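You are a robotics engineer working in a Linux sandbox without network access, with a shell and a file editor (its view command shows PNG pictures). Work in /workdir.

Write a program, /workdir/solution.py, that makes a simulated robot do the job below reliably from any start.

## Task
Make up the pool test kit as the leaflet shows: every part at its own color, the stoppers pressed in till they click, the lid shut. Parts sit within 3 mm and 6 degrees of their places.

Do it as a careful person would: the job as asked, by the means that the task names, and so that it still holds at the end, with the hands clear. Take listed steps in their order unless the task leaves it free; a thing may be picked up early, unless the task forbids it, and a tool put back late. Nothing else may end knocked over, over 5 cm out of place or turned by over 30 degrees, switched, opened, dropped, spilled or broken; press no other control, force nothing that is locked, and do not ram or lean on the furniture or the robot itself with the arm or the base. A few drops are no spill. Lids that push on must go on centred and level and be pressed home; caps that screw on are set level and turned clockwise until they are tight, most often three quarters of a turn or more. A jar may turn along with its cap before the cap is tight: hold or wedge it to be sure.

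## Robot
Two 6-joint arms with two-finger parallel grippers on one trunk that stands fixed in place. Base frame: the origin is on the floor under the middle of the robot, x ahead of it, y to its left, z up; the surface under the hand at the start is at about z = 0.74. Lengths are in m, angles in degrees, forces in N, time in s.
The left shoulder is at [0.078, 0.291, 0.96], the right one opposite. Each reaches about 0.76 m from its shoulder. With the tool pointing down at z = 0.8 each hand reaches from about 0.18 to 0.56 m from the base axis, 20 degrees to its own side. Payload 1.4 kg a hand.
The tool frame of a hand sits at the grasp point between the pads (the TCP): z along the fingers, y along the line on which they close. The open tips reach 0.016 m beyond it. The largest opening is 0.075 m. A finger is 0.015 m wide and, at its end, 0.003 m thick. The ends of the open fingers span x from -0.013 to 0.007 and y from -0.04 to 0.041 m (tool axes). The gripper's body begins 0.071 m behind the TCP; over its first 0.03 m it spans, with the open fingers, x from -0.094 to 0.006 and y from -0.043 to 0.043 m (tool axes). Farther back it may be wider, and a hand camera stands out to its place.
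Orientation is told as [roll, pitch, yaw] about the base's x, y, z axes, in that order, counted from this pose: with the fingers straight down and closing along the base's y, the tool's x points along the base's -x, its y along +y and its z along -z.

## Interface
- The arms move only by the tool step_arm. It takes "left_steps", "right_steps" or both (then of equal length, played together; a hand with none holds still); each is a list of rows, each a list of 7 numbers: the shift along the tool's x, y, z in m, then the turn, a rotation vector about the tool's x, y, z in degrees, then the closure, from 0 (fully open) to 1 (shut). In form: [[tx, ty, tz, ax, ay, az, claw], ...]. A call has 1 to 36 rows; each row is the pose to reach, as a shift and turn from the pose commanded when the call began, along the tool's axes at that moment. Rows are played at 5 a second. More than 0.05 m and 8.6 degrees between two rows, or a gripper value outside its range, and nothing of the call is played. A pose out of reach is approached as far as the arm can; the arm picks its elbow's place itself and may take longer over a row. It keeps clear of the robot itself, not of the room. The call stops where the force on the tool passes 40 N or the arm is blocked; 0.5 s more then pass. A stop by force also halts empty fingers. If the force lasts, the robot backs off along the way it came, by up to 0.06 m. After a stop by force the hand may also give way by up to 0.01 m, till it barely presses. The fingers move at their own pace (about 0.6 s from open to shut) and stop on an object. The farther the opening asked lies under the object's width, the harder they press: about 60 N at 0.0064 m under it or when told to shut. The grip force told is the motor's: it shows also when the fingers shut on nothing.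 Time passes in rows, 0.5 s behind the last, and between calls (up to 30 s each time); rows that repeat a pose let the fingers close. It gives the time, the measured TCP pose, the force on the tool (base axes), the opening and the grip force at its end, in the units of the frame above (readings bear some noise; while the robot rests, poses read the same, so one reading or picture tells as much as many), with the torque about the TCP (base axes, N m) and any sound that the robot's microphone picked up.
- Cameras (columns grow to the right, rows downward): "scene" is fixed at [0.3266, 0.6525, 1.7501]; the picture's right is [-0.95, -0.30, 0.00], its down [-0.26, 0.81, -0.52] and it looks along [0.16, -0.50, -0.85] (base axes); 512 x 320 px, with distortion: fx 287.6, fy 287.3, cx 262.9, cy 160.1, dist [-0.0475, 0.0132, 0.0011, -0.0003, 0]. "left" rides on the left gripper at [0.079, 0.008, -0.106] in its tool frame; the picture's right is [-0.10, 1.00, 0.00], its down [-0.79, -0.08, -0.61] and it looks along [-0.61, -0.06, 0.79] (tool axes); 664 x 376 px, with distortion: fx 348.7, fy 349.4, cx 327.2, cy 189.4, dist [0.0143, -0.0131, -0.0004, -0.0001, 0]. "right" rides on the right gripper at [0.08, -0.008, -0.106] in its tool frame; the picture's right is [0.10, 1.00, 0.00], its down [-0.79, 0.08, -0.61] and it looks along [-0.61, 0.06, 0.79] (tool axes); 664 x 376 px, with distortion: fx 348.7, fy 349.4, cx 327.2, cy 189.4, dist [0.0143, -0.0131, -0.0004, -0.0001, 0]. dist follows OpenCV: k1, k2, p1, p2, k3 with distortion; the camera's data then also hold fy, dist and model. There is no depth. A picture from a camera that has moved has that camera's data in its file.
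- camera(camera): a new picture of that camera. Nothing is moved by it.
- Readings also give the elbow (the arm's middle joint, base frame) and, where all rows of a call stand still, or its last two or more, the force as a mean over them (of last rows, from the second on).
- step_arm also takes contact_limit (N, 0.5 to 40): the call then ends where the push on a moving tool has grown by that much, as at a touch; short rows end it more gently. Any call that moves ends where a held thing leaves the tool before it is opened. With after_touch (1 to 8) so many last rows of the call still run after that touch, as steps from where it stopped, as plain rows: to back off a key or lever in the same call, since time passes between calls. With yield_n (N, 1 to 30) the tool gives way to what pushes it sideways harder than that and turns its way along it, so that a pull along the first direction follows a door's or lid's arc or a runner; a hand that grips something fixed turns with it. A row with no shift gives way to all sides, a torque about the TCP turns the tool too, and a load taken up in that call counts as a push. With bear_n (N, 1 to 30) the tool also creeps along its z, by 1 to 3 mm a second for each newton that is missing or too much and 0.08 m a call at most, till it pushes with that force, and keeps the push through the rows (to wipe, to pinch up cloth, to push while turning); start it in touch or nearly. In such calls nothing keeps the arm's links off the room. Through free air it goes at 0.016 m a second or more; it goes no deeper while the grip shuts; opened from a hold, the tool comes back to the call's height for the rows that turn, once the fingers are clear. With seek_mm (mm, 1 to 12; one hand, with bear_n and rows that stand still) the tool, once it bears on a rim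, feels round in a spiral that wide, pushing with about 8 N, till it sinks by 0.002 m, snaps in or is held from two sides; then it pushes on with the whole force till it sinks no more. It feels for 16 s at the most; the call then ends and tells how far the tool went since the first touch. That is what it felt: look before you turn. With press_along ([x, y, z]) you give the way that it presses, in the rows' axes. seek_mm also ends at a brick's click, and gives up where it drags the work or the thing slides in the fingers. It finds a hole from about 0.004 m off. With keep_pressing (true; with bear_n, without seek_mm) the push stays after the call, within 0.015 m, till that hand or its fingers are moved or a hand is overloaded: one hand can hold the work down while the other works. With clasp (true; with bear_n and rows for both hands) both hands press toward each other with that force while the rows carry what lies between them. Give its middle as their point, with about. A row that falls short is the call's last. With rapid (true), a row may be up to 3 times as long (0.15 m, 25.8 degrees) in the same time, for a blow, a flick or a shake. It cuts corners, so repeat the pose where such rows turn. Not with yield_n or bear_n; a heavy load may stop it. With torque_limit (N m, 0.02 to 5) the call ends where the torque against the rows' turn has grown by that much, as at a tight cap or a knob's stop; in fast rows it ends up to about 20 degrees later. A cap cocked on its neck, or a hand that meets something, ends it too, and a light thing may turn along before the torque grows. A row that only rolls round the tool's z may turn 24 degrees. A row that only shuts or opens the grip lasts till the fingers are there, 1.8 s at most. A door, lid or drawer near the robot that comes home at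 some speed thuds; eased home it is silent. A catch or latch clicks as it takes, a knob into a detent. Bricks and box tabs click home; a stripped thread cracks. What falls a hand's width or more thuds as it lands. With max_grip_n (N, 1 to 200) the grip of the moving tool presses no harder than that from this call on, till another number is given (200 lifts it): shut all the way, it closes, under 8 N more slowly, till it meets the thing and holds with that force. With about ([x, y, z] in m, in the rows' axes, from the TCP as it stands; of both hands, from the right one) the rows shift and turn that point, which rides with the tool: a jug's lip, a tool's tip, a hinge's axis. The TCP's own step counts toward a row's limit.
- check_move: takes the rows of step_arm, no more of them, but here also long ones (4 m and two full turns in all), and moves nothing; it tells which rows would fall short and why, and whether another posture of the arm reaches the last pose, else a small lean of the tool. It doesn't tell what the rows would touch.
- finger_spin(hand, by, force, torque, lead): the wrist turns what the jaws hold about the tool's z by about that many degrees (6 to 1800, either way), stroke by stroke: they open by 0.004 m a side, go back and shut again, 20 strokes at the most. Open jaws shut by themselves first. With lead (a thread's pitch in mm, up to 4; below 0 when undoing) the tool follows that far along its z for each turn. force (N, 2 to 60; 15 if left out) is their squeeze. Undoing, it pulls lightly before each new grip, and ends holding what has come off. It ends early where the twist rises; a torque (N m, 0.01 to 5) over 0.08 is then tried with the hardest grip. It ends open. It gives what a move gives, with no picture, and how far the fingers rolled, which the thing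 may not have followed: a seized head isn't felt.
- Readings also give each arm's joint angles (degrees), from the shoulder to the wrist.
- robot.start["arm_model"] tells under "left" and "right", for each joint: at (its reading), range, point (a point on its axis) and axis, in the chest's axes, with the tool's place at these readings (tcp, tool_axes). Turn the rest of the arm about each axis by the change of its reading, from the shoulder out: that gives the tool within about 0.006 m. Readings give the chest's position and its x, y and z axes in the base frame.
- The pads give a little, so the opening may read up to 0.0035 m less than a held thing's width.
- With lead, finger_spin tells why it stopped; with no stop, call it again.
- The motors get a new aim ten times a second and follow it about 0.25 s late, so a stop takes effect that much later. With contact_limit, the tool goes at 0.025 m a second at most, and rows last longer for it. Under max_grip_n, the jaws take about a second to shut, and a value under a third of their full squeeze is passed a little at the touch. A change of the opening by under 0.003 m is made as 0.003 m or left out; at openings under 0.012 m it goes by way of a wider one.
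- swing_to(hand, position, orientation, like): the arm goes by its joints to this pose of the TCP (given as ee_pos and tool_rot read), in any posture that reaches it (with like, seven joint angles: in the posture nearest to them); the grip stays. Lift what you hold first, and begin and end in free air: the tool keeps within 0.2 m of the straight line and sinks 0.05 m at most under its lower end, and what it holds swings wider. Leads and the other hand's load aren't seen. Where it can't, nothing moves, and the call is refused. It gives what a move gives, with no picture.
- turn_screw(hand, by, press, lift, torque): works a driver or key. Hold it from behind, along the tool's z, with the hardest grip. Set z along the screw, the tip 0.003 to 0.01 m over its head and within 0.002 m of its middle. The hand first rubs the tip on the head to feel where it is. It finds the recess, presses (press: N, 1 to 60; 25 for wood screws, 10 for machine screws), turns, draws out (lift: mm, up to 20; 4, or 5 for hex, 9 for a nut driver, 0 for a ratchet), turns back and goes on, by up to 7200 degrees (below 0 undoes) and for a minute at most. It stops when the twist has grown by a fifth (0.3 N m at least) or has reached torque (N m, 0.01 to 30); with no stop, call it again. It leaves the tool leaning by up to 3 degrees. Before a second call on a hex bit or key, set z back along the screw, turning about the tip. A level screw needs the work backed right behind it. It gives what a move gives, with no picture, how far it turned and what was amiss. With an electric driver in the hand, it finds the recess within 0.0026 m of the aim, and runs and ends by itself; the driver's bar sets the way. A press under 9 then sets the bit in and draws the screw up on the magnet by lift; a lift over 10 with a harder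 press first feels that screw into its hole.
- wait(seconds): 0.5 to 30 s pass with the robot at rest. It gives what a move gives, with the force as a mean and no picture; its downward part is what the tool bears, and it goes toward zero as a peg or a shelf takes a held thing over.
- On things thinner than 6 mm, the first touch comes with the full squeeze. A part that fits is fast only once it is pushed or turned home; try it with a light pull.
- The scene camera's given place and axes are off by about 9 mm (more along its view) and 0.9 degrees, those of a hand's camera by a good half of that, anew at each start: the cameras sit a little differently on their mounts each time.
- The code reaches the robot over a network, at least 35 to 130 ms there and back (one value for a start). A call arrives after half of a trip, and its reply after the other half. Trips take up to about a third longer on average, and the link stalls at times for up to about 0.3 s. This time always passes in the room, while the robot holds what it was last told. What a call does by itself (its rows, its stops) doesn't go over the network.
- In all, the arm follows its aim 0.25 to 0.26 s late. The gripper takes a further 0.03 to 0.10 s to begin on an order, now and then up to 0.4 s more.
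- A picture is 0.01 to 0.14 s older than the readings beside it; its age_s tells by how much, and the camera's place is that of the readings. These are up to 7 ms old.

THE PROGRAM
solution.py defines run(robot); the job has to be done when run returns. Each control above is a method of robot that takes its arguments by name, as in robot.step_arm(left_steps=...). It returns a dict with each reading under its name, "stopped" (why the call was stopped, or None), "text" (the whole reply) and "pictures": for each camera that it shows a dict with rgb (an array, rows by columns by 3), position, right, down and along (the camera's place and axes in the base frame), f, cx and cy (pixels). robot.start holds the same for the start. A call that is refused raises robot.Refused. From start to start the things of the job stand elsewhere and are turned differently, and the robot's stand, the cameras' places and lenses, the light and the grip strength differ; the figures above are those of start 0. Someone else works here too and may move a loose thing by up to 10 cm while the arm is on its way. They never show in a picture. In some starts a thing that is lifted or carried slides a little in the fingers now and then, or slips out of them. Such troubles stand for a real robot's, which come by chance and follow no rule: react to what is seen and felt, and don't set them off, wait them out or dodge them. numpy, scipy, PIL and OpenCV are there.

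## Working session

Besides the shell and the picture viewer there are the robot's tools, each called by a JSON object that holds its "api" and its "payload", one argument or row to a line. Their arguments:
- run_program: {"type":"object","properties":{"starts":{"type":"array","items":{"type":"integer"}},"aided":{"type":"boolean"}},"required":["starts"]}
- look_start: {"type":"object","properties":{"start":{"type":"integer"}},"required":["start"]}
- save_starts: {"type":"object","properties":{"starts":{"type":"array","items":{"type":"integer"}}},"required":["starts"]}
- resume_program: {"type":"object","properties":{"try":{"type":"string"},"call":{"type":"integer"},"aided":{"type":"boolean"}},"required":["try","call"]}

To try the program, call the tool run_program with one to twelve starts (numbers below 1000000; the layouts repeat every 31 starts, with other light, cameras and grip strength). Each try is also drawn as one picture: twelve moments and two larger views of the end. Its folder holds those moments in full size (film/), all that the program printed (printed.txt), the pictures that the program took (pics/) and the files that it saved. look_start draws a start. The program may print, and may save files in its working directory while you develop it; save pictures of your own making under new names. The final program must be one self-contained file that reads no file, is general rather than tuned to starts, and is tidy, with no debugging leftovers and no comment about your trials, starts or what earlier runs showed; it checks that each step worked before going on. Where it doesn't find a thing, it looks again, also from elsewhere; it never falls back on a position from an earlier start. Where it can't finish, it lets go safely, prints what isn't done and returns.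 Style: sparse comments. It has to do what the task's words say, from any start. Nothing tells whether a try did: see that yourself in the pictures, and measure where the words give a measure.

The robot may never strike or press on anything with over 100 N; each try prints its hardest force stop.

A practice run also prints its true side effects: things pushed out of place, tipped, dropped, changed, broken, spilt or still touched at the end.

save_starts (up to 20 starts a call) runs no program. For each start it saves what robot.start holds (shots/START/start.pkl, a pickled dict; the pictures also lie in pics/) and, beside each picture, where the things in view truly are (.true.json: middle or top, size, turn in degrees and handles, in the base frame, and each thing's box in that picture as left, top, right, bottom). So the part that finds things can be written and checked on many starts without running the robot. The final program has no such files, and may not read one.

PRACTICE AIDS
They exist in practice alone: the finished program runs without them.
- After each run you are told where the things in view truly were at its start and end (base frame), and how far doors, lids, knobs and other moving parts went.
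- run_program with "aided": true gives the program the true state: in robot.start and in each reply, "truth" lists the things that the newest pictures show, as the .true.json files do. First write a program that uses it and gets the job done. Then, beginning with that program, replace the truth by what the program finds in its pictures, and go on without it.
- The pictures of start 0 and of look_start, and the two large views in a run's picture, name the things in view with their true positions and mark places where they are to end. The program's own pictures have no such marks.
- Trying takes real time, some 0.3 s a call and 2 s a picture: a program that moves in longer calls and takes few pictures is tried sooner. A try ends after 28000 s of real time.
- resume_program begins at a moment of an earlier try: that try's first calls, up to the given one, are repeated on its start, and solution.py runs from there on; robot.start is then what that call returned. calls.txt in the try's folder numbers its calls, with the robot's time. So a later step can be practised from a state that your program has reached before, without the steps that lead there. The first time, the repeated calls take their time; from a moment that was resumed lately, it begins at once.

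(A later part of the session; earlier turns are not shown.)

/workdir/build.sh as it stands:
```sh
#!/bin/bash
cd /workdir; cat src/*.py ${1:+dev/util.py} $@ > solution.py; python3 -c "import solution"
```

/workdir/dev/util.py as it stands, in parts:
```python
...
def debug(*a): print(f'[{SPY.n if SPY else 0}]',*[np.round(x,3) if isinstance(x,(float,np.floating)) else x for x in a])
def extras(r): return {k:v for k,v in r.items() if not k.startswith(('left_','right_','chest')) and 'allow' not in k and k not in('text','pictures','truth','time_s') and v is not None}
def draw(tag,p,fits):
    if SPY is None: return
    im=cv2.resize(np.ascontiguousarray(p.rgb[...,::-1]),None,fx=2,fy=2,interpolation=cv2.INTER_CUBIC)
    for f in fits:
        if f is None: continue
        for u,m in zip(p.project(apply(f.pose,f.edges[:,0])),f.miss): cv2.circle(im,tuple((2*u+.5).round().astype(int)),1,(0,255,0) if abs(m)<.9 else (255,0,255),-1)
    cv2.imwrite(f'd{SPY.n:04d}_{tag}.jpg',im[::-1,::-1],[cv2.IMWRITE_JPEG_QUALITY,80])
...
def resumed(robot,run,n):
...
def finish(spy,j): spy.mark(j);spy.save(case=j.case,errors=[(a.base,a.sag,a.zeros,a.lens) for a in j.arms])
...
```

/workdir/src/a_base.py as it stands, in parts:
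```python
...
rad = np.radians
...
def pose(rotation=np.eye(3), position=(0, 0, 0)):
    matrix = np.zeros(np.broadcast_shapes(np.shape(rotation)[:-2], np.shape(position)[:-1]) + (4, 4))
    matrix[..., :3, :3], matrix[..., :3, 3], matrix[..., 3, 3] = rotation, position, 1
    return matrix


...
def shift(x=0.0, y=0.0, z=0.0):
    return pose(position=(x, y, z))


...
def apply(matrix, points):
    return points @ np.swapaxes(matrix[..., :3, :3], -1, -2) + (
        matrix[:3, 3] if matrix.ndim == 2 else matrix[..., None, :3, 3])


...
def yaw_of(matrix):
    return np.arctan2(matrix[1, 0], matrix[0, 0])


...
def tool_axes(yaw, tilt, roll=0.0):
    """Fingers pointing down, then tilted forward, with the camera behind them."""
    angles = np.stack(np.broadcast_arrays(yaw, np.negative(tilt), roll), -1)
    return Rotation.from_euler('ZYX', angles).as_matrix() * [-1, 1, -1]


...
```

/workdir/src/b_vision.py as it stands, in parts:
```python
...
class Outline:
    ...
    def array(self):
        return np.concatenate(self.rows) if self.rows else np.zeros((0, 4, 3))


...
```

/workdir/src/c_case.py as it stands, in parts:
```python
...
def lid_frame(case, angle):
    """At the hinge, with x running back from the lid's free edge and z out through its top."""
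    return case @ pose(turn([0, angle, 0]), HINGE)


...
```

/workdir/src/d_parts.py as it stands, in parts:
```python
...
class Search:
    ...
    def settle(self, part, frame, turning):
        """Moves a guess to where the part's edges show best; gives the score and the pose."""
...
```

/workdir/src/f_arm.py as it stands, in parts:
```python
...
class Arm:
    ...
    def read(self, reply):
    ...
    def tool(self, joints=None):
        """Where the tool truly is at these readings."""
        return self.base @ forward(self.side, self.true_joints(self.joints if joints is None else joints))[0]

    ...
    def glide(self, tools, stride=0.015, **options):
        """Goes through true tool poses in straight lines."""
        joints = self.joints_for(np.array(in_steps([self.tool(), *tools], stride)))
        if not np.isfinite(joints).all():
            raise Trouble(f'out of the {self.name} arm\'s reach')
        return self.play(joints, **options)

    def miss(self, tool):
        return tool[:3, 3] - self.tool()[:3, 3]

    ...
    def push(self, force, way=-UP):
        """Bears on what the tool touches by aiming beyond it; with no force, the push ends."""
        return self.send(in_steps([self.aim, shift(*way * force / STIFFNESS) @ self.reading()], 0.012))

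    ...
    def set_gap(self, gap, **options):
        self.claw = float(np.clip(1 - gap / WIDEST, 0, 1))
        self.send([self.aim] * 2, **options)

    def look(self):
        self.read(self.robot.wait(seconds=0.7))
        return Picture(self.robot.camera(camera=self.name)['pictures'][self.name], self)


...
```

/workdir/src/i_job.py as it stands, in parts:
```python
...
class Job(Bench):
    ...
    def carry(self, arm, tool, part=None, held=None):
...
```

```bash
cd /workdir && cat src/h_plan.py src/i_job.py dev/util.py dev/x2.py dev/x5.py dev/collect.py
```

```text
# ---------------------------------------------------------------- choosing grips

PAD = np.array([-0.002, 0.0, 0.006])
TILTS = np.arange(-50, 71, 5)
CARRY = THINGS_TOP + 0.005


class Grip:
    """A way to hold a part: the tool's pose in the part's frame."""

    def __init__(self, hold, tilt):
        yaw, point, self.width, cost = hold
        self.tool = pose(tool_axes(rad(yaw), rad(tilt)), point) @ shift(*-PAD)
        self.cost = cost + (max(0, 15 - tilt) / 15 + max(0, tilt - 30) / 20)


def grips_for(part):
    def fits(grip):
        spheres = hand_spheres(grip.width + 0.012)
        return clearance(apply(grip.tool, spheres[:, :3]), spheres[:, 3], part.solids(np.eye(4))) > 0.002
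    return list(filter(fits, (Grip(hold, tilt) for hold in part.holds for tilt in TILTS)))


def strain(joints):
    """A cost for postures in which the arm is hard to steer."""
    margin = np.degrees(joint_margin(joints))
    stretch = np.nan_to_num(-np.degrees(joints[..., 2]))
    return np.where(margin > 2, np.maximum(0, 8 - margin) / 4 + (np.maximum(0, stretch - 30) / 15) ** 2, np.inf)


def laden_ways(tools, bottom, sideways):
    """Ways to leave with the part, as costs and world shifts: straight up, or back and then up."""
    rise = max(TABLE + CARRY - bottom, 0.04)
    back = np.cross(UP, tools[:, :3, 1])
    ways = [(0.0, [(0, 0), (0, 0.25), (0, 0.6), (0, 1)]), (0.5, [(0, 0), (0, 0.35), (0.015, 0.6), (0.04, 1)])]
    if sideways:
        ways += [(1.5, [(0, 0), (0.03, 0.06), (0.07, 0.1), (0.1, 1)])]
    return [(cost, np.stack([b * back + u * rise * UP for b, u in way], 1)) for cost, way in ways]


def empty_ways(tools):
    """Ways for the open hand to leave, ending where its camera sees the part well."""
    out, back = -tools[:, :3, 2], np.cross(UP, tools[:, :3, 1])
    spheres = hand_spheres(0.04)
    lowest = (apply(tools, spheres[:, :3])[..., 2] - spheres[:, 3]).min(1) + 0.085 * out[:, 2]
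    rise = np.maximum(TABLE + CARRY - lowest, 0)[:, None]
    end = 0.085 * out + rise * (UP + 0.5 * back)
    return [(0.0, np.stack([0 * out, 0.025 * out, 0.055 * out, end], 1)),
            (0.5, np.stack([0 * out, 0 * out + 0.025 * UP, 0.9 * end * UP + 0.3 * end * (1 - UP), end], 1))]


class Reach:
    """An arm's way to a grip: the tool's pose, the fingers' opening, and the shifts that lead away from it."""

    def __init__(self, cost=np.inf, tool=None, opening=0.0, empty=None, laden=None):
        self.cost, self.tool, self.opening, self.empty, self.laden = cost, tool, opening, empty, laden


def cheapest(arm, tools, ways, gaps, solids, wanted):
    """For each tool pose the cost, the shifts and the opening of its best way out."""
    costs, chosen, openings = np.full(len(tools), np.inf), np.zeros((len(tools), 4, 3)), np.zeros(len(tools))
    for extra, shifts in ways:
        joints = arm.joints_for(pose(position=shifts) @ tools[:, None])
        effort = extra + 0.2 * strain(joints).max(1)
        for gap, penalty in gaps:
            keep = np.flatnonzero(effort + penalty < costs)
            if len(keep):
                room = room_for(arm, joints[keep], hand_spheres(gap), solids).min(1)
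                cost = effort[keep] + penalty + np.where(room > 0.0005, 4 * np.maximum(0, 1 - room / wanted) ** 2, np.inf)
                better = keep[cost < costs[keep]]
                costs[keep] = np.minimum(cost, costs[keep])
                chosen[better], openings[better] = shifts[better], gap
    return costs, chosen, openings


def reaches(arm, part, frame, grips, solids, snug, taking):
    """The best Reach for each grip on the part at `frame`; `snug` solids may touch the part."""
    spins = [standing(0, 0, a, 0) for a in np.arange(0, 2 * np.pi, rad(10))] if part.round else [np.eye(4)]
    tools = np.array([frame @ spin @ grip.tool for grip in grips for spin in spins])
    owner = np.repeat(np.arange(len(grips)), len(spins))
    widths = np.array([grip.width for grip in grips])[owner]
    joints = arm.joints_for(tools)
    costs = 0.6 * strain(joints) + 0.3 * abs(joints[:, 5])
    usable = np.flatnonzero(np.isfinite(costs) & (abs(tools[:, 2, 1]) < 0.2) & (tools[:, 2, 2] < -0.2))
    best = [Reach() for _ in grips]
    body = part.spheres()
    centres = apply(frame, body[:, :3])
    around = solids + snug + [table_solid()]
    for width in set(widths[usable]):
        mine = usable[widths[usable] == width]
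        mine = mine[room_for(arm, joints[mine], hand_spheres(width + 0.006), around) > 0.0005]
        if not len(mine):
            continue
        gaps = [(width + 0.024, 0), (width + 0.012, 1)] if taking else [(width + 0.01, 0), (width + 0.006, 0.5)]
        wanted = 0.012 if taking else 0.006
        coming, empty, openings = cheapest(arm, tools[mine], empty_ways(tools[mine]), gaps, around, wanted)
        ways = [(np.where(clearance(centres + shifts[:, 1:, None], body[:, 3], solids).min(1) > 0.001, cost, np.inf), shifts)
                for cost, shifts in laden_ways(tools[mine], (centres[:, 2] - body[:, 3]).min(), not snug)]
        going, laden, _ = cheapest(arm, tools[mine], ways, [(width, 0)], around, wanted)
        for k, cost, *rest in zip(mine, costs[mine] + coming + going, openings, empty, laden):
            if cost < best[owner[k]].cost:
                best[owner[k]] = Reach(cost, tools[k], *rest)
    return best


# ---------------------------------------------------------------- the job

SEARCH_ORDER = ('yellow', 'orange', 'red', 'purple', 'blue', 'green', 'pink', 'black', 'brown', 'rack', 'block',
                'tube', 'white', 'teal stopper', 'yellow stopper', 'red stopper')


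def spread_at(spread, frame):
    """The covariance, in the axes of `frame`, of a thing that rides with the origin, which has this spread."""
    moves = np.array([six_of(inv(frame) @ step(d) @ frame) for d in np.diag(spread) * 1e-3]) * 1e3
    return moves.T @ moves


def centred(part, grip, held):
    """The part's pose in the tool once the fingers have shut on it."""
    planned = inv(grip.tool)
    if part.round:
        held = held @ standing(0, 0, -yaw_of(grip.tool @ held), 0)
    return step(six_of(held @ grip.tool) * [1, 0, 1, 0, 1, 0]) @ planned


class Job(Bench):
    def __init__(self, robot):
        super().__init__(robot)
        self.parts = make_parts()
        self.rack = Rack(self.parts)

    def things(self, *without):
        return [piece for part in (*self.parts.values(), self.rack) if part.pose is not None and part not in without
                for piece in part.solids(part.pose)]

    def find_parts(self):
        box = solid(self.case, (*-CASE_HALF, 0), (*CASE_HALF, RIM))
        search, taken = Search(self.pictures, (0.15, -0.62), (0.85, 0.64), self.screens() + [box]), [box]
        for name in SEARCH_ORDER:
            part = self.parts.get(name, self.rack)
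            found = search.find(part, taken)
            if found:
                if VERBOSE: debug(name, found[0][0], found[0][1][:2, 3])
                part.pose = found[0][1]
                taken += part.solids(part.pose)
                if name not in ('block', 'tube'):
                    search.screens += part.solids(part.pose)
        for part, place in self.rack.members.items():
            part.pose = self.rack.pose @ place

    def seat_of(self, part):
        return (part.host.pose if part.host else self.case) @ part.seat

    def surroundings(self, arm, part):
        return self.things(part, part.host, self.rack) + ROBOT_SOLIDS + arm_solids(self.other(arm)) + lid_solids(self.case, self.lid)

    def pick_reaches(self, arm, part, grips):
        solids = self.surroundings(arm, part) + case_solids(self.case) + (part.host.solids(part.host.pose) if part.host else [])
        rack = self.rack.solids(self.rack.pose)
        if part in self.rack.members:
            return reaches(arm, part, part.pose, grips, solids, rack, True)
        return reaches(arm, part, part.pose, grips, solids + rack, [], True)

    def seat_reaches(self, arm, part, grips):
        snug = case_solids(self.case) + (part.host.solids(part.host.pose) if part.host else [])
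        return reaches(arm, part, self.seat_of(part), grips, self.surroundings(arm, part) + self.rack.solids(self.rack.pose), snug, False)

    def plan(self, part):
        grips, plans = grips_for(part), []
        for arm in self.arms:
            plans += [(grip.cost + take.cost + put.cost, arm, grip, take, put) for grip, take, put in zip(
                grips, self.pick_reaches(arm, part, grips), self.seat_reaches(arm, part, grips))]
        return min(plans, key=lambda plan: plan[0])

    def carry(self, arm, tool, part=None, held=None):
        spheres = hand_spheres(round(arm.gap, 3))
        if part:
            body = part.spheres()
            spheres = np.r_[spheres, np.c_[apply(held, body[:, :3]), body[:, 3]]]
        solids = self.fixed_solids(arm) + [table_solid(THINGS_TOP - 0.015)]
        stopped = arm.follow(route(arm, arm.joints_for(tool), spheres, solids))
        if stopped:
            raise Trouble(f'the {arm.name} arm was stopped: {stopped}')

    def take(self, arm, part, grip, reach):
        self.park(self.other(arm))
        arm.claw = 1 - reach.opening / WIDEST
        self.carry(arm, shift(*reach.empty[-1]) @ reach.tool)
        picture = arm.look()
        lean = 0.04 if part in self.rack.members else 0.005
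        fit = fit_part(picture, part, part.pose, np.r_[0.006, 0.006, 0.0015, lean, lean, 0.001 if part.round else 0.1],
                       self.things(part), (16, 8, 4, 2, 1.5))
        draw('take', picture, [fit])
        debug(' seen', fit.share, fit.hits, six_of(inv(part.pose) @ fit.pose) * 1e3)
        tool = fit.pose @ inv(part.pose) @ reach.tool
        arm.glide([shift(*s) @ tool for s in reach.empty[-2::-1]])
        arm.settle(tool, 0.002)
        arm.set_gap(0, max_grip_n=40)
        debug(' gap', arm.gap * 1e3, arm.grip, arm.force)
        held = inv(arm.tool()) @ fit.pose
        arm.glide([shift(*s) @ tool for s in reach.laden[1:]])
        part.pose = None
        self.rack.members.pop(part, None)
        held = centred(part, grip, held)
        return held

    def measure_held(self, picture, part, held):
        spread = spread_at(np.r_[0.002, 0.001, 0.002, rad([1, 2, 1])], held)
        fit = Fit(picture, picture.tool @ held, spread, lambda frame: visible_outline(part, frame, picture, []), paint_edge,
                  np.zeros_like(picture.hand), (16, 8, 4, 2, 1.5))
        debug(' held', fit.share, fit.hits, six_of(inv(picture.tool @ held) @ fit.pose) * 1e3)
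        return fit

    def sight_seat(self, picture, part, held):
        """Where the part's host or the case is, as this picture shows it."""
        hidden = self.things(part.host) + part.solids(picture.tool @ held)
        rings = fit_case(picture, self.case, np.r_[[0.004] * 3, [0.01] * 3], hidden + self.things(), (16, 8, 4, 2, 1.5))
        debug(' case', rings.share, rings.hits, six_of(inv(self.case) @ rings.pose) * 1e3)
        if not part.host:
            return rings.pose, [rings]
        prior = rings.pose @ part.host.seat
        host = fit_part(picture, part.host, prior, np.r_[0.002, 0.002, 0.001, 0.015, 0.015, 0.001 if part.host.round else 0.01],
                        hidden + case_solids(self.case))
        debug(' host', host.share, host.hits, six_of(inv(prior) @ host.pose) * 1e3)
        return host.pose, [rings, host]

    def put(self, arm, part, grip, reach, held):
        base = part.host.pose if part.host else self.case
        seat = inv(base) @ reach.tool @ inv(grip.tool)
        picture = arm.look()
        fit = self.measure_held(picture, part, held)
        draw('held', picture, [fit])
        tool = base @ seat @ inv(inv(picture.tool) @ fit.pose)
        self.carry(arm, shift(*reach.laden[-1]) @ tool, part, held)
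        arm.glide([shift(*s) @ tool for s in reach.laden[-2:0:-1] if s[2] > part.depth + 0.02] + [shift(z=part.depth + 0.02) @ tool])
        for height in (0.005, 0.003):
            picture = arm.look()
            fit = self.measure_held(picture, part, held)
            base, fits = self.sight_seat(picture, part, inv(picture.tool) @ fit.pose)
            draw('put', picture, [fit, *fits])
            debug(' rel', six_of(inv(base @ seat) @ fit.pose) * 1e3)
            tool = base @ seat @ inv(inv(picture.tool) @ fit.pose)
            arm.glide([shift(z=part.depth + height) @ tool])
            arm.settle(shift(z=part.depth + height) @ tool, 0.001)
        arm.glide([shift(z=-0.008) @ tool], 0.006, touching=True)
        debug(' down', arm.miss(tool) * 1e3, arm.force, extras(arm.reply))
        if -arm.miss(tool)[2] > 0.7 * part.depth:
            draw('stuck', arm.look(), [])
            arm.seek(6, 4)
            debug(' seek', arm.miss(tool) * 1e3, arm.force, extras(arm.reply))
        if 'stopper' in part.name:
            for force in (5, 10, 15, 20, 25, 30):
                arm.push(force)
                debug(' push', force, arm.miss(tool) * 1e3, arm.force, extras(arm.reply))
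                if 'click' in arm.reply['text']:
                    break
        arm.push(0)
        debug(' ease', arm.miss(tool) * 1e3, arm.force)
        draw('in', arm.look(), [])
        arm.set_gap(reach.opening)
        debug(' open', arm.miss(tool) * 1e3, arm.force, arm.gap)
        tool = arm.tool()
        arm.glide([shift(*s) @ tool for s in reach.empty[1:]])
        debug(' left', arm.miss(shift(*reach.empty[-1]) @ tool) * 1e3)
        part.pose = self.seat_of(part)
        picture = arm.look()
        base, fits = self.sight_seat(picture, part, inv(picture.tool) @ part.pose)
        fit = fit_part(picture, part, base @ seat, np.r_[[0.003] * 3, 0.03, 0.03, 0.001], self.things(part) + case_solids(self.case))
        draw('done', picture, [fit, *fits])
        debug(' done', fit.share, fit.hits, six_of(inv(base @ seat) @ fit.pose) * 1e3)
        for t in arm.reply.get('truth') or SPY.log[-1]['truth'] or []:
            if part.name in t['name']: debug(t)

    def install(self, part):
        cost, arm, grip, take, put = self.plan(part)
        debug(part.name, arm.name, cost, 'tilt', np.degrees(np.arccos(-grip.tool[2, 2])), grip.width)
        held = self.take(arm, part, grip, take)
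        self.put(arm, part, grip, put, held)
        part.placed = True


import pickle, time, sys, types, traceback, os
np.set_printoptions(precision=2, suppress=True, linewidth=190)
SPY=None
def debug(*a): print(f'[{SPY.n if SPY else 0}]',*[np.round(x,3) if isinstance(x,(float,np.floating)) else x for x in a])
def extras(r): return {k:v for k,v in r.items() if not k.startswith(('left_','right_','chest')) and 'allow' not in k and k not in('text','pictures','truth','time_s') and v is not None}
def draw(tag,p,fits):
    if SPY is None: return
    im=cv2.resize(np.ascontiguousarray(p.rgb[...,::-1]),None,fx=2,fy=2,interpolation=cv2.INTER_CUBIC)
    for f in fits:
        if f is None: continue
        for u,m in zip(p.project(apply(f.pose,f.edges[:,0])),f.miss): cv2.circle(im,tuple((2*u+.5).round().astype(int)),1,(0,255,0) if abs(m)<.9 else (255,0,255),-1)
    cv2.imwrite(f'd{SPY.n:04d}_{tag}.jpg',im[::-1,::-1],[cv2.IMWRITE_JPEG_QUALITY,80])
class Spy:
    def __init__(s,robot,n=0):
        global SPY; SPY=s
        s.r=robot; s.start=robot.start; s.Refused=robot.Refused; s.log=[]; s.last=robot.start; s.n=n; s.truth={}; s.marks={}; s.moves=[]
    def __getattr__(s,k):
        def call(**kw):
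            s.n+=1; r=getattr(s.r,k)(**kw)
            for t in r.get('truth') or []: s.truth[t['name']]=t
            if k=='camera':
                d=dict(r['pictures'][kw['camera']]); d['rgb']=cv2.imencode('.png',np.asarray(d['rgb']))[1]
                s.log.append(dict(h=kw['camera'],n=s.n,r={a:b for a,b in s.last.items() if a not in('pictures','text')},pic=d,truth=r.get('truth')))
            elif 'left_ee_pos' in r: s.last=r; s.moves.append((s.n,k,kw,{a:b for a,b in r.items() if a not in('pictures','text','truth')}))
            return r
        return call
    def mark(s,j):
        s.marks[s.n]=pickle.dumps(state_of(j))
    def save(s,**kw):
        pickle.dump(dict(log=s.log,start=dict(s.start),truth=s.truth,marks=s.marks,moves=s.moves,**kw),open('log.pkl','wb'))
def plain(o): return {k:v for k,v in vars(o).items() if isinstance(v,(np.ndarray,float,int,bool,type(None)))}
PART_STATE=('pose','placed')
def state_of(j):
    return dict(job=plain(j),arms=[plain(a) for a in j.arms],parts={p.name:{k:getattr(p,k) for k in PART_STATE} for p in(*j.parts.values(),j.rack)},members=[p.name for p in j.rack.members])
def restore(j,st):
    vars(j).update(st['job'])
    for a,d in zip(j.arms,st['arms']): vars(a).update(d)
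    for p in(*j.parts.values(),j.rack): vars(p).update(st['parts'][p.name])
    j.rack.members={p:v for p,v in j.rack.members.items() if p.name in st['members']}
def resumed(robot,run,n):
    L=pickle.load(open(f'/workdir/runs/{run}/log.pkl','rb'))
    spy=Spy(robot,n);j=Job(types.SimpleNamespace(start=L['start']))
    if n in L.get('marks',{}): restore(j,pickle.loads(L['marks'][n]))
    else:
        for a,e in zip(j.arms,L['errors']): a.base,a.sag,a.zeros,a.lens=e[:4];a.claw=1
        j.case=L['case']
        for e in L['log']:
            a=j.arms[e['h']=='right'];a.read(e['r']);d=dict(e['pic']);d['rgb']=cv2.imdecode(d['rgb'],1);j.pictures.append(Picture(d,a))
        j.balance_colours();j.find_parts()
    for a in j.arms:
        a.robot=spy;a.read(robot.start)
        if n not in L.get('marks',{}): a.aim=a.reading()
    spy.start=L['start'];spy.mark(j)
    return spy,j
def finish(spy,j): spy.mark(j);spy.save(case=j.case,errors=[(a.base,a.sag,a.zeros,a.lens) for a in j.arms])
VERBOSE=False
def run(robot):
    spy,j=resumed(robot,'010_start7',int(open('/workdir/runs/010_start7/calls.txt').readlines()[-1].split()[0]))
    try:
        for n in ('brown','stirrer','tube','teal stopper','block','yellow slide','red slide','yellow stopper','red stopper'):
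            j.install(j.parts[n]);spy.mark(j)
    finally: finish(spy,j)
def run(robot):
    spy,j=resumed(robot,'010_start7',86)
    a=j.arms[1];yaw=yaw_of(j.case)
    def at(deg,back=0):
        return pose(tool_axes(yaw,rad(np.interp(deg,[0,40,110],[38,45,45]))),apply(lid_frame(j.case,rad(deg)),np.array([-.179,0,.009])))@shift(0,0,-.009-back)
    def lid():
        for cam in('scene','left','right'):
            for t in spy.camera(camera=cam)['truth']:
                if 'lid' in t['name']:
                    c=t['centre'];d=np.degrees(np.arctan2(c[2]-.786,.477-c[0]))-27.1;debug('lid',d,t);return d
    try:
        a.set_gap(.075);j.carry(a,at(110,.08))
        deg=110
        for nxt in(70,60,50,35,15,0):
            a.glide([at(deg,.03),at(deg)]);a.settle(at(deg),.002);a.set_gap(0,max_grip_n=15);debug('gap',a.gap)
            a.glide([at(d) for d in np.linspace(deg,nxt,2+int(abs(deg-nxt)/3))[1:]],touching=True);debug(nxt,a.miss(at(nxt))*1e3,a.force,a.gap,extras(a.reply));draw('pull',a.look(),[])
            a.push(0);a.set_gap(.075);debug(extras(a.reply));a.glide([at(nxt,.02)]);debug(extras(a.reply))
            a.read(spy.wait(seconds=4));debug(extras(a.reply));draw('free',a.look(),[]);deg=lid()
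            if deg is None or deg<10: break
        a.set_gap(0);top=pose(tool_axes(yaw+.4,rad(5)),apply(j.case,np.array([-.06,0,.046+.066+.016])))
        a.glide([shift(z=.08)@a.tool(),shift(z=.05)@top,shift(z=.01)@top]);lid()
        for f in(3,6,9,12,16):
            a.push(f);debug(f,a.miss(top)*1e3,a.force,extras(a.reply))
        a.push(0);a.glide([shift(z=.06)@top]);draw('end',a.look(),[]);lid()
    finally: finish(spy,j)
def run(robot):
    robot=Spy(robot)
    b=Bench(robot)
    try:
        t=time.process_time();b.first_look();debug('case',b.case[:2,3],time.process_time()-t)
        b.calibrate();debug('case',b.case[:2,3],time.process_time()-t)
        b.survey(SURVEYED,b.pictures);debug(time.process_time()-t)
    finally:
        robot.save(case=b.case,errors=[(a.base,a.sag,a.zeros,a.lens) for a in b.arms])
```

```bash
cd /workdir && cat tools/replay.py tools/layouts.py tools/p1.py tools/d1.py tools/gauge.py tools/mont.py tools/pr.py && ls runs && ls v | head -50 && ls runs/016_start7 | head -80
```

```text
import sys,pickle,types,importlib
sys.path.insert(0,'/workdir');sys.path.insert(0,'/workdir/tools')
import solution as S
from solution import *
from mont import mont
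def load(run):
    L=pickle.load(open(f'/workdir/runs/{run}/log.pkl','rb'))
    robot=types.SimpleNamespace(start=L['start'])
    b=Bench(robot)
    if L.get('errors'):
        for a,e in zip(b.arms,L['errors']): a.base,a.sag,a.zeros,a.lens=e[:4]
    b.case=L.get('case')
    for e in L['log']:
        a=b.arms[e['h']=='right'];a.read(e['r']);d=dict(e['pic']);d['rgb']=cv2.imdecode(d['rgb'],1)
        p=Picture(d,a);p.n=e['n'];b.pictures.append(p)
    if b.case is not None: b.balance_colours()
    return b,L
def bgr(p): return np.ascontiguousarray(np.clip(p.rgb[...,::-1],0,255).astype(np.uint8))
def job(run,n=None):
    """Job as at the last mark <= n, and the run's pictures by call number."""
    L=pickle.load(open(f'/workdir/runs/{run}/log.pkl','rb'))
    j=Job(types.SimpleNamespace(start=L['start']));ms=sorted(L['marks'])
    restore(j,pickle.loads(L['marks'][max([m for m in ms if m<=(n or 0)] or ms[:1])]));pics={}
    for e in L['log']:
        a=j.arms[e['h']=='right'];a.read(e['r']);d=dict(e['pic']);d['rgb']=cv2.imdecode(d['rgb'],1)
        pics[e['n']]=Picture(d,a);pics[e['n']].truth=e.get('truth')
    return j,pics,L
import json,glob,pickle,numpy as np
SHORT={'twin comparator block':'block','stirrer':'stirrer','sample tube':'tube'}
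def short(n):
    if n in SHORT: return SHORT[n]
    n=n.replace(' reagent bottle','').replace('large ','').replace(' color slide',' slide')
    return n
def layout(s):
    d={}
    for f in glob.glob(f'/workdir/shots/{s}/pics/*.true.json'):
        for t in json.load(open(f))['things']: d[short(t['name'])]=t
    return d
if __name__=='__main__':
    names=set()
    for s in range(20): names|=set(layout(s))
    print(sorted(names))
    for s in range(20):
        d=layout(s);o=f'{s:2d} n={len(d)} '
        for k in d:
            if 'case' in k or k in('block','red slide','white','brown','tube'):
                c=d[k]['centre'];r=np.hypot(c[0]-.06,c[1]+.3);b=np.degrees(np.arctan2(c[1]+.3,c[0]-.06))
                if k in('block','red slide'): o+=f"{k[:5]}({c[0]:.2f},{c[1]:.2f}) r{r:.2f} rel{(d[k]['yaw']-b+180)%360-180:.0f}; "
                else: o+=f"{k[:9]} r{r:.2f}; "
        print(o)
from replay import *
LY=pickle.load(open('../v/layouts.pkl','rb'))
st=pickle.load(open('../shots/0/start.pkl','rb'))
for s in map(int,sys.argv[1:] or LY):
    case,T=LY[s];b=Bench(types.SimpleNamespace(start=st));b.case=case;t=time.time()
    for a in b.arms: a.joints=tucked(a,rad(25)*a.side)
    P=make_parts();rack=Rack(P);rack.pose=T['red slide'];o=f'{s}: '
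    for n,p in P.items():
        if n in T: p.pose=T[n]@shift(z=p.foot)
    for n,p in P.items():
        goal=(p.host.pose if p.host else case)@p.seat
        if p.pose is not None:
            G=grips_for(p);best=(np.inf,);pk=pl=np.inf
            for a in b.arms:
                oth=[x for q in P.values() if q.pose is not None and q not in(p,p.host) for x in q.solids(q.pose)]+ROBOT_SOLIDS+arm_solids(b.other(a))+lid_solids(case,LID_OPEN)
                cs,rs=case_solids(case),rack.solids(rack.pose);hs=p.host.solids(p.host.pose) if p.host else []
                inr=p in rack.members
                A=reaches(a,p,p.pose,G,oth+cs+hs+([] if inr else rs),rs if inr else [],True)
                B=reaches(a,p,goal,G,oth+rs,cs+hs,False)
                for g,x,y in zip(G,A,B):
                    c=g.cost+x.cost+y.cost;pk=min(pk,g.cost+x.cost);pl=min(pl,g.cost+y.cost)
                    if c<best[0]: best=(c,a,g,x,y)
            if best[0]>4:
                o+=f'{n} '+(f'[{best[1].name[0]} {best[0]:.1f} t{np.degrees(np.arccos(-best[2].tool[2,2])):.0f} w{best[2].width*1e3:.0f}] ' if len(best)>1 else 'NONE ')+f'({pk:.1f},{pl:.1f}); '
        p.pose=goal
    print(o,round(time.time()-t),'s')
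from replay import *
from gauge import RUNS
TR=pickle.load(open('../v/truth.pkl','rb'))
for run in (sys.argv[1:] or RUNS):
    b,L=load(run);t=time.time()
    box=solid(b.case,(*-CASE_HALF,0),(*CASE_HALF,RIM))
    s=Search(b.pictures,(.15,-.62),(.85,.64),b.screens()+[box]);o=run+': '
    P=make_parts();P['rack']=Rack(P);TR[run]['rack']=TR[run]['red slide'];taken=[box]
    for n in 'yellow orange red purple blue green pink black brown rack block tube white'.split()+[c+' stopper' for c in('teal','yellow','red')]:
        part=P[n]
        r=s.find(part,taken)+[(0,None)]*2;F=r[0][1]
        e='?' if n not in TR[run] or F is None else f'{1e3*np.linalg.norm(F[:2,3]-TR[run][n][:2,3]):.0f}'
        if not part.round and e!='?': e+=f'/{(np.degrees(yaw_of(F)-yaw_of(TR[run][n]))+180)%360-180:.0f}'
        o+=f'{n[:3]}{n.split()[-1][:2] if " " in n else ""} {r[0][0]*100:.0f}|{r[1][0]*100:.0f} e{e}; '
        if F is not None:
            taken+=part.solids(F)
            if n not in('block','tube'): s.screens+=part.solids(F)
    print(o,round(time.time()-t))
from replay import *
from layouts import short,layout
from scipy.optimize import minimize
RUNS=['009_start0']+[f'010_start{s}' for s in (1,3,6,7,9,14,18)]
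def truth(run,L):
    d=layout(int(run.split('start')[1])%31)
    d.update({short(k):v for k,v in L['truth'].items()});return d
def gauge(b,T):
    names=[n for n in T if n in('yellow','orange','red','purple','blue','green','pink','brown') or 'stopper' in n]
    P=np.array([[*T[n]['centre'][:2],TABLE+z] for n in names for z in ((.008,.016) if 'stopper' in n else (.02,.07))])
    maps=[cv2.GaussianBlur(np.linalg.norm((l:=p.log-p.log.mean(2,keepdims=True))-np.median(l.reshape(-1,3),0),axis=2).clip(0,.5),(0,0),5) for p in b.pictures]
    def f(x):
        Q=apply(standing(x[0]*.01,x[1]*.01,x[2]*.02,0),P);s=0
        for p,m in zip(b.pictures,maps):
            px=p.project(Q);s+=(sample(m,px)*p.shows(p.project(P))).sum()
        return -s
    x=minimize(f,np.zeros(3),method='Powell').x
    return standing(x[0]*.01,x[1]*.01,x[2]*.02,0)
if __name__=='__main__':
    out={}
    for run in RUNS:
        b,L=load(run);T=truth(run,L);G=gauge(b,T)
        out[run]={n:G@standing(*t['centre'][:2],rad(t['yaw'])) for n,t in T.items() if 'yaw' in t}
        print(run,len(T),G[:2,3]*1e3,np.degrees(yaw_of(G)).round(2))
    pickle.dump(out,open('../v/truth.pkl','wb'))
import sys,cv2,numpy as np
def mont(files,out,cols=2,scale=1.0,labels=True):
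    ims=[]
    for f in files:
        im=cv2.imread(f) if isinstance(f,str) else f
        im=cv2.resize(im,None,fx=scale,fy=scale,interpolation=cv2.INTER_CUBIC if scale>1 else cv2.INTER_AREA)
        if labels and isinstance(f,str): cv2.putText(im,f[-34:],(3,12),0,0.4,(0,255,255),1)
        ims.append(im)
    h=max(i.shape[0] for i in ims);w=max(i.shape[1] for i in ims)
    rows=(len(ims)+cols-1)//cols
    M=np.zeros((rows*h,cols*w,3),np.uint8)
    for k,i in enumerate(ims):
        M[k//cols*h:k//cols*h+i.shape[0],k%cols*w:k%cols*w+i.shape[1]]=i
    cv2.imwrite(out,M)
if __name__=='__main__':
    mont(sys.argv[4:],sys.argv[1],int(sys.argv[2]),float(sys.argv[3]))
from replay import *
def side(p,F,h,w=.022,s=6500):
    e=apply(inv(F),p.eye);b=np.arctan2(e[1],e[0]);t=np.array([-np.sin(b),np.cos(b),0])
    u=np.arange(-w,w,1/s);z=np.arange(h+.012,-.016,-1/s)
    P=u[None,:,None]*t+z[:,None,None]*UP
    im=cv2.remap(bgr(p),p.project(apply(F,P.reshape(-1,3))).reshape(len(z),len(u),2).astype(np.float32),None,cv2.INTER_CUBIC)
    im=(255*(im/255)**.7).astype(np.uint8)
    def px(Q):
        Q=apply(inv(F),Q);n=np.array([np.cos(b),np.sin(b),0]);k=(e@n)/((e-Q)@n);X=e+(Q-e)*k[:,None]
        return np.c_[(X@t+w)*s,(h+.012-X[:,2])*s]
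    return im,px
def panel(p,part,F,label='',**kw):
    im,px=side(p,F,part.height,**kw)
    for u in px(apply(F,visible_outline(part,F,p,[])[:,0])): cv2.circle(im,tuple(u.round().astype(int)),1,(255,0,255),-1)
    cv2.putText(im,label,(2,12),0,.45,(0,0,0));return im
if __name__=='__main__':
    j,pics,L=job(sys.argv[1]);out=[]
    for s in sys.argv[2:]:
        n,name=s.split(':');p=pics[int(n)];part=j.parts[name]
        f=fit_part(p,part,part.pose,np.r_[.005,.005,.001,.005,.005,.001],[],(16,8,4,2,1.5))
        out.append(panel(p,part,f.pose,f'{s} {f.share:.2f}'));print(six_of(inv(part.pose)@f.pose)*1e3)
    mont(out,'../v/m.png',6)
002_start1
003_start0
004_start0
005_start0
006_start0
006_start3
007_start0
007_start3
008_start0
009_start0
010_start1
010_start14
010_start18
010_start3
010_start6
010_start7
010_start9
011_start0
012_start0
013_start0
014_start0
015_start0
016_start7
017_start7
018_start7
019_start7
a.png
b.png
cal0.pkl
colours.pkl
fit0.pkl
layouts.pkl
m.png
truth.pkl
x0.npy
calls.txt
d0089_take.jpg
d0095_held.jpg
d0099_put.jpg
d0103_put.jpg
d0111_in.jpg
d0115_done.jpg
d0118_take.jpg
d0124_held.jpg
d0128_put.jpg
d0134_put.jpg
d0142_in.jpg
d0146_done.jpg
d0149_take.jpg
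d0155_held.jpg
d0159_put.jpg
d0162_put.jpg
d0168_in.jpg
d0172_done.jpg
d0175_take.jpg
d0180_held.jpg
d0184_put.jpg
d0189_put.jpg
d0196_stuck.jpg
d0206_in.jpg
d0210_done.jpg
d0213_take.jpg
d0219_held.jpg
d0223_put.jpg
d0229_put.jpg
d0236_in.jpg
d0240_done.jpg
d0243_take.jpg
d0249_held.jpg
d0253_put.jpg
d0256_put.jpg
d0261_in.jpg
d0265_done.jpg
d0268_take.jpg
d0274_held.jpg
d0278_put.jpg
d0281_put.jpg
d0288_in.jpg
d0292_done.jpg
d0295_take.jpg
d0301_held.jpg
d0305_put.jpg
d0308_put.jpg
d0319_in.jpg
d0323_done.jpg
d0326_take.jpg
d0332_held.jpg
d0336_put.jpg
d0339_put.jpg
d0352_in.jpg
d0356_done.jpg
film
film.png
log.pkl
pics
printed.txt
solution.py
```

View /workdir/start0/pics/000_scene.png

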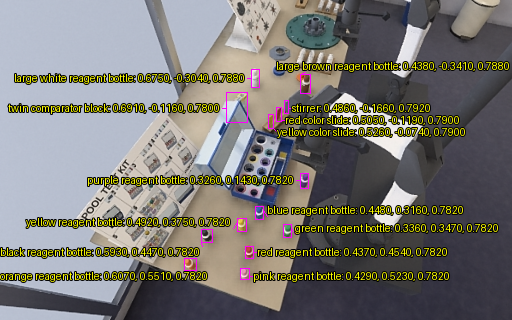

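View /workdir/runs/016_start7/film.png

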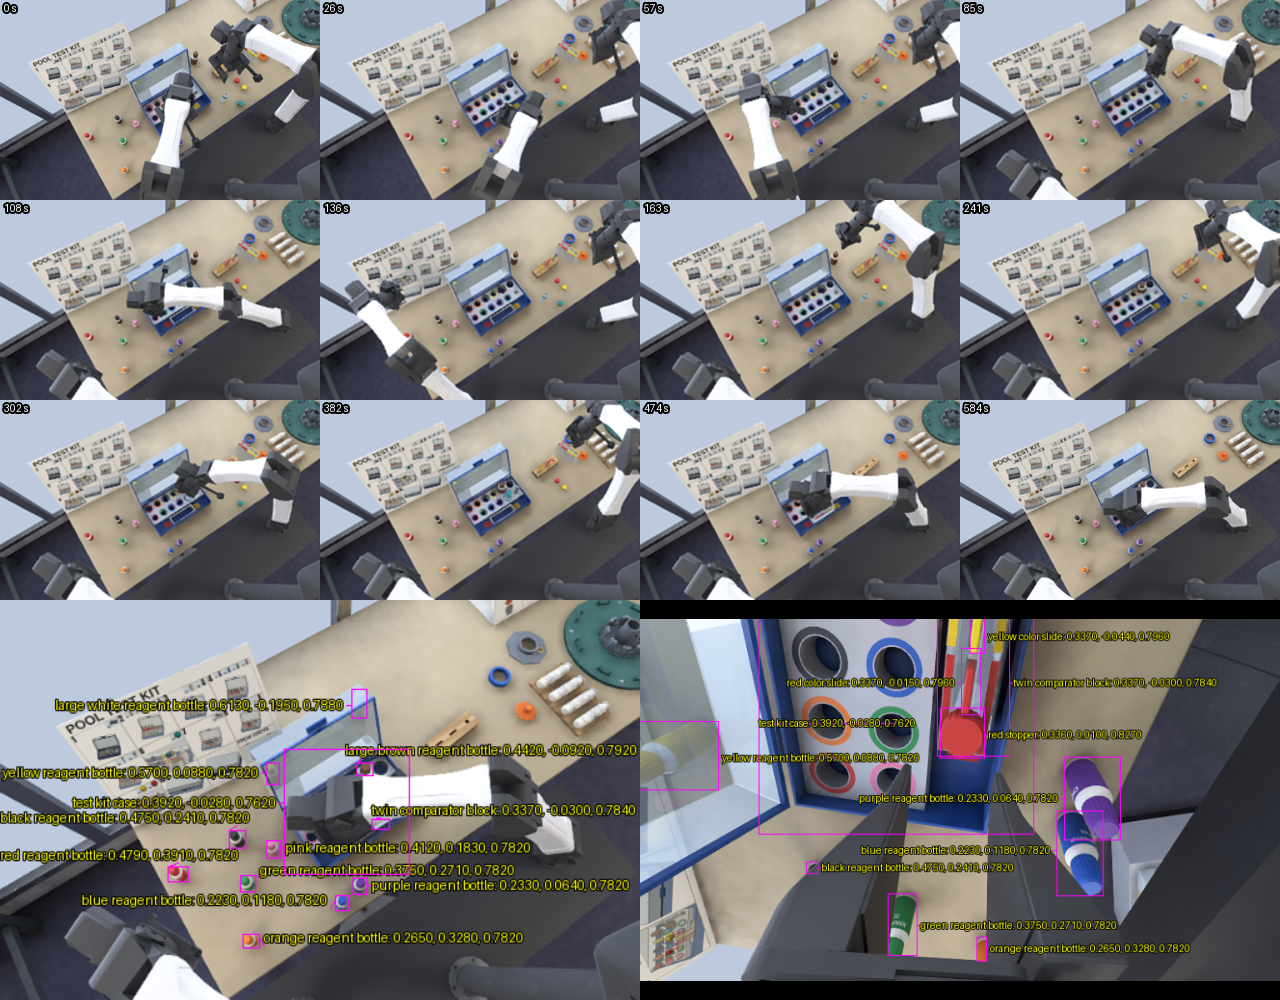

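```bash
cd /workdir && cat > dev/x5.py <<'E'
def run(robot):
    spy,j=resumed(robot,'010_start7',86)
    a=j.arms[1];yaw=yaw_of(j.case)
    def at(deg,back=0):
        return pose(tool_axes(yaw,rad(np.interp(deg,[0,40,110],[38,45,45]))),apply(lid_frame(j.case,rad(deg)),np.array([-.179,0,.009])))@shift(0,0,-.009-back)
    def lid():
        for cam in('scene','left','right'):
            for t in spy.camera(camera=cam)['truth']:
                if 'kit lid' in t['name']:
                    c=t['centre'];d=np.degrees(np.arctan2(c[2]-.786,.477-c[0]))-27.1;debug('lid',d,t);return d
    try:
        a.set_gap(.075);j.carry(a,at(110,.08))
        deg=110;lid()
        for nxt in(65,50,30,12,0):
            a.glide([at(deg,.03),at(deg)]);a.settle(at(deg),.002);a.set_gap(0,max_grip_n=15);debug('gap',a.gap)
            a.glide([at(d) for d in np.linspace(deg,nxt,2+int(abs(deg-nxt)/3))[1:]],touching=True);debug(nxt,a.miss(at(nxt))*1e3,a.force,a.gap,extras(a.reply));draw('pull',a.look(),[])
            a.push(0);a.set_gap(.075);debug(extras(a.reply));a.glide([at(nxt,.02)]);debug(extras(a.reply))
            a.read(spy.wait(seconds=4));debug(extras(a.reply));draw('free',a.look(),[]);deg=lid()
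            if deg is None or deg<10: break
            deg=min(deg,110)
        a.set_gap(0);top=pose(tool_axes(yaw+.4,rad(5)),apply(j.case,np.array([-.06,0,.046+.066+.016])))
        a.glide([shift(z=.1)@a.tool(),shift(z=.07)@top,shift(z=.025)@top]);lid();draw('top',a.look(),[])
        for h in(.015,.005,-.005,-.015,-.025,-.035,-.045):
            a.glide([shift(z=h)@top],.006,touching=True);debug(h,a.miss(top)*1e3,a.force,extras(a.reply))
        a.push(0);a.glide([shift(z=.06)@top]);draw('end',a.look(),[]);lid()
    finally: finish(spy,j)
E
./build.sh dev/x5.py; grep -h "kit lid" -A12 shots/7/pics/000_scene.true.json | tr -d '\n ' | head -c 600; echo; cat runs/019_start7/printed.txt | cut -c1-250 | head -20
```

```text
[89]    miss [ 1.62  0.57 -0.17]
[90] gap 0.05
[91] 70 [-6.84 -1.41 -3.54] [1.3 1.  3. ] 0.05 {}
[95] {}
[96] {}
[97] {}
[100] lid -22.701 {'name': 'red color slide', 'centre': [0.425, -0.357, 0.79], 'size': [0.022, 0.004, 0.088], 'yaw': -85.0, 'tilt': 3, 'foot_top_z': [0.746, 0.834]}
[103] lid -22.701 {'name': 'red color slide', 'centre': [0.425, -0.357, 0.79], 'size': [0.022, 0.004, 0.088], 'yaw': -85.0, 'tilt': 3, 'foot_top_z': [0.746, 0.834]}
[104] 3 [-1.46 -1.05 -4.08] [-0.2  1.1  0.2] {}
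[105] 6 [-2.48 -2.02 16.58] [ 1.2 -0.1  0.9] {}
[106] 9 [-1.82 -1.48 48.5 ] [-0.2  0.5 -0.2] {}
[107] 12 [-3.01 -2.22 90.76] [-0.1  0.4  0.7] {}
[108] 16 [ -2.86  -2.61 109.41] [ 0.  -0.4  1.3] {'stopped': 'stopped in row 4 (right hand): the force on the tool passed its limit at 40 N (the readings are from after the stop); the commanded pose is now the measured one', 'stops so far': '1, the h
[113] lid -22.701 {'name': 'red color slide', 'centre': [0.425, -0.357, 0.79], 'size': [0.022, 0.004, 0.088], 'yaw': -85.0, 'tilt': 3, 'foot_top_z': [0.746, 0.834]}
```

{"api": "resume_program", "payload": {
  "try": "010_start7",
  "call": 86,
  "aided": true
}}

```text
start 7: the program ran to its end; ended at 275 s after 47 calls; force stops 0; side effects: none; picture: runs/020_start7/film.png
truly, at the start (base frame, m): green reagent bottle middle [0.375, 0.271, 0.782], turned 36.0 degrees; red reagent bottle middle [0.479, 0.391, 0.782], turned -131.0 degrees; purple reagent bottle middle [0.233, 0.064, 0.782], turned 138.0 degrees; yellow reagent bottle middle [0.57, 0.088, 0.782], turned 130.0 degrees; black reagent bottle middle [0.475, 0.241, 0.782], turned 168.0 degrees; pink reagent bottle middle [0.412, 0.183, 0.782], turned 125.0 degrees; orange reagent bottle middle [0.265, 0.328, 0.782], turned 95.0 degrees; large brown reagent bottle middle [0.54, -0.239, 0.788], turned -9.0 degrees; large white reagent bottle middle [0.613, -0.195, 0.788], turned -77.0 degrees; twin comparator block middle [0.423, -0.488, 0.78], turned -167.0 degrees; red color slide middle [0.425, -0.357, 0.79], turned -85.0 degrees; yellow color slide middle [0.42, -0.307, 0.79], turned -85.0 degrees; sample tube middle [0.294, -0.236, 0.778], turned 166.0 degrees; stirrer middle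 [0.431, -0.406, 0.792], turned -85.0 degrees; red stopper middle [0.331, -0.358, 0.751], turned 102.0 degrees; yellow stopper middle [0.282, -0.361, 0.751], turned 82.0 degrees
truly, at the end (base frame, m): green reagent bottle middle [0.375, 0.271, 0.782], turned 36.0 degrees; red reagent bottle middle [0.479, 0.391, 0.782], turned -131.0 degrees; purple reagent bottle middle [0.233, 0.064, 0.782], turned 138.0 degrees; yellow reagent bottle middle [0.57, 0.085, 0.782], turned 150.0 degrees; black reagent bottle middle [0.475, 0.241, 0.782], turned 168.0 degrees; blue reagent bottle middle [0.223, 0.118, 0.782], turned -22.0 degrees; pink reagent bottle middle [0.412, 0.183, 0.782], turned 125.0 degrees; orange reagent bottle middle [0.265, 0.328, 0.782], turned 95.0 degrees; large brown reagent bottle middle [0.54, -0.239, 0.788], turned -9.0 degrees; large white reagent bottle middle [0.613, -0.195, 0.788], turned -77.0 degrees; twin comparator block middle [0.423, -0.488, 0.78], turned -167.0 degrees; red color slide middle [0.425, -0.357, 0.79], turned -85.0 degrees; sample tube middle [0.294, -0.236, 0.778], turned 166.0 degrees; stirrer middle [0.431, -0.406, 0.792], turned -85.0 degrees; teal stopper middle [0.229, -0.291, 0.751], turned 4.0 degrees; test kit lid middle [0.388, -0.025, 0.831], turned to -0.0 degrees (shut 0.0, open 110.0)
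truly, parts that move: test kit lid turns from 0 (shut) to 110 (open) degrees: 110 at the start, -0 to 110 on the way, -0 at the end
[89] lid 110.021 {'name': 'test kit lid', 'centre': [0.547, -0.025, 0.851], 'handles': [[0.544, -0.025, 0.949]], 'moves': 'turns', 'axis': [0.0, 1.0, 0.0], 'pivot': [0.475, -0.025, 0.785], 'now': 110.0, 'shut_open': [0.0, 110.0]}
[90]    miss [1.57 0.62 0.1 ]
[91] gap 0.05
[92] 65 [-7.32 -1.48 -5.73] [0.9 0.9 3. ] 0.05 {}
[96] {}
[97] {}
[98] {}
[101] lid 109.61 {'name': 'test kit lid', 'centre': [0.546, -0.025, 0.851], 'handles': [[0.544, -0.025, 0.949]], 'moves': 'turns', 'axis': [0.0, 1.0, 0.0], 'pivot': [0.474, -0.025, 0.785], 'now': 110.0, 'shut_open': [0.0, 110.0]}
[102]    miss [ 1.44  1.55 -0.69]
[103]    miss [-1.01  0.48 -0.73]
[104] gap 0.05
[105] 50 [-3.35 -0.4  -6.17] [-0.4  0.8  3.2] 0.05 {}
[109] {}
[110] {'heard': 'thud'}
[111] {}
[114] lid -0.278 {'name': 'test kit lid', 'centre': [0.388, -0.025, 0.831], 'handles': [[0.296, -0.025, 0.795]], 'moves': 'turns', 'axis': [0.0, 1.0, 0.0], 'pivot': [0.474, -0.025, 0.785], 'now': -0.0, 'shut_open': [0.0, 110.0]}
[122] 0.015 [ -0.01  -0.71 -17.58] [-0.5 -0.3  2. ] {}
[123] 0.005 [ 0.3  -0.32 -8.48] [0.3 0.3 1. ] {}
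[124] -0.005 [-0.27  0.09  2.48] [0.7 0.7 0.6] {}
[125] -0.015 [ 0.09 -0.42  4.05] [3.7 3.2 7.1] {}
[126] -0.025 [-0.18 -0.44  4.61] [-0.2  0.  11.5] {}
[127] -0.035 [-0.02 -0.52  5.08] [ 1.6  2.2 15.7] {}
[128] -0.045 [ 0.47 -0.37  5.72] [-1.6 -0.9 18.1] {}
[133] lid -0.278 {'name': 'test kit lid', 'centre': [0.388, -0.025, 0.831], 'handles': [[0.296, -0.025, 0.795]], 'moves': 'turns', 'axis': [0.0, 1.0, 0.0], 'pivot': [0.474, -0.025, 0.785], 'now': -0.0, 'shut_open': [0.0, 110.0]}
```

```bash
cd /workdir; rm -f v/m.png; python3 tools/mont.py v/m.png 2 0.5 $(ls runs/020_start7/d0*.jpg); ls runs/020_start7/d0*.jpg
```

```text
runs/020_start7/d0094_pull.jpg
runs/020_start7/d0100_free.jpg
runs/020_start7/d0107_pull.jpg
runs/020_start7/d0113_free.jpg
runs/020_start7/d0121_top.jpg
runs/020_start7/d0132_end.jpg
```

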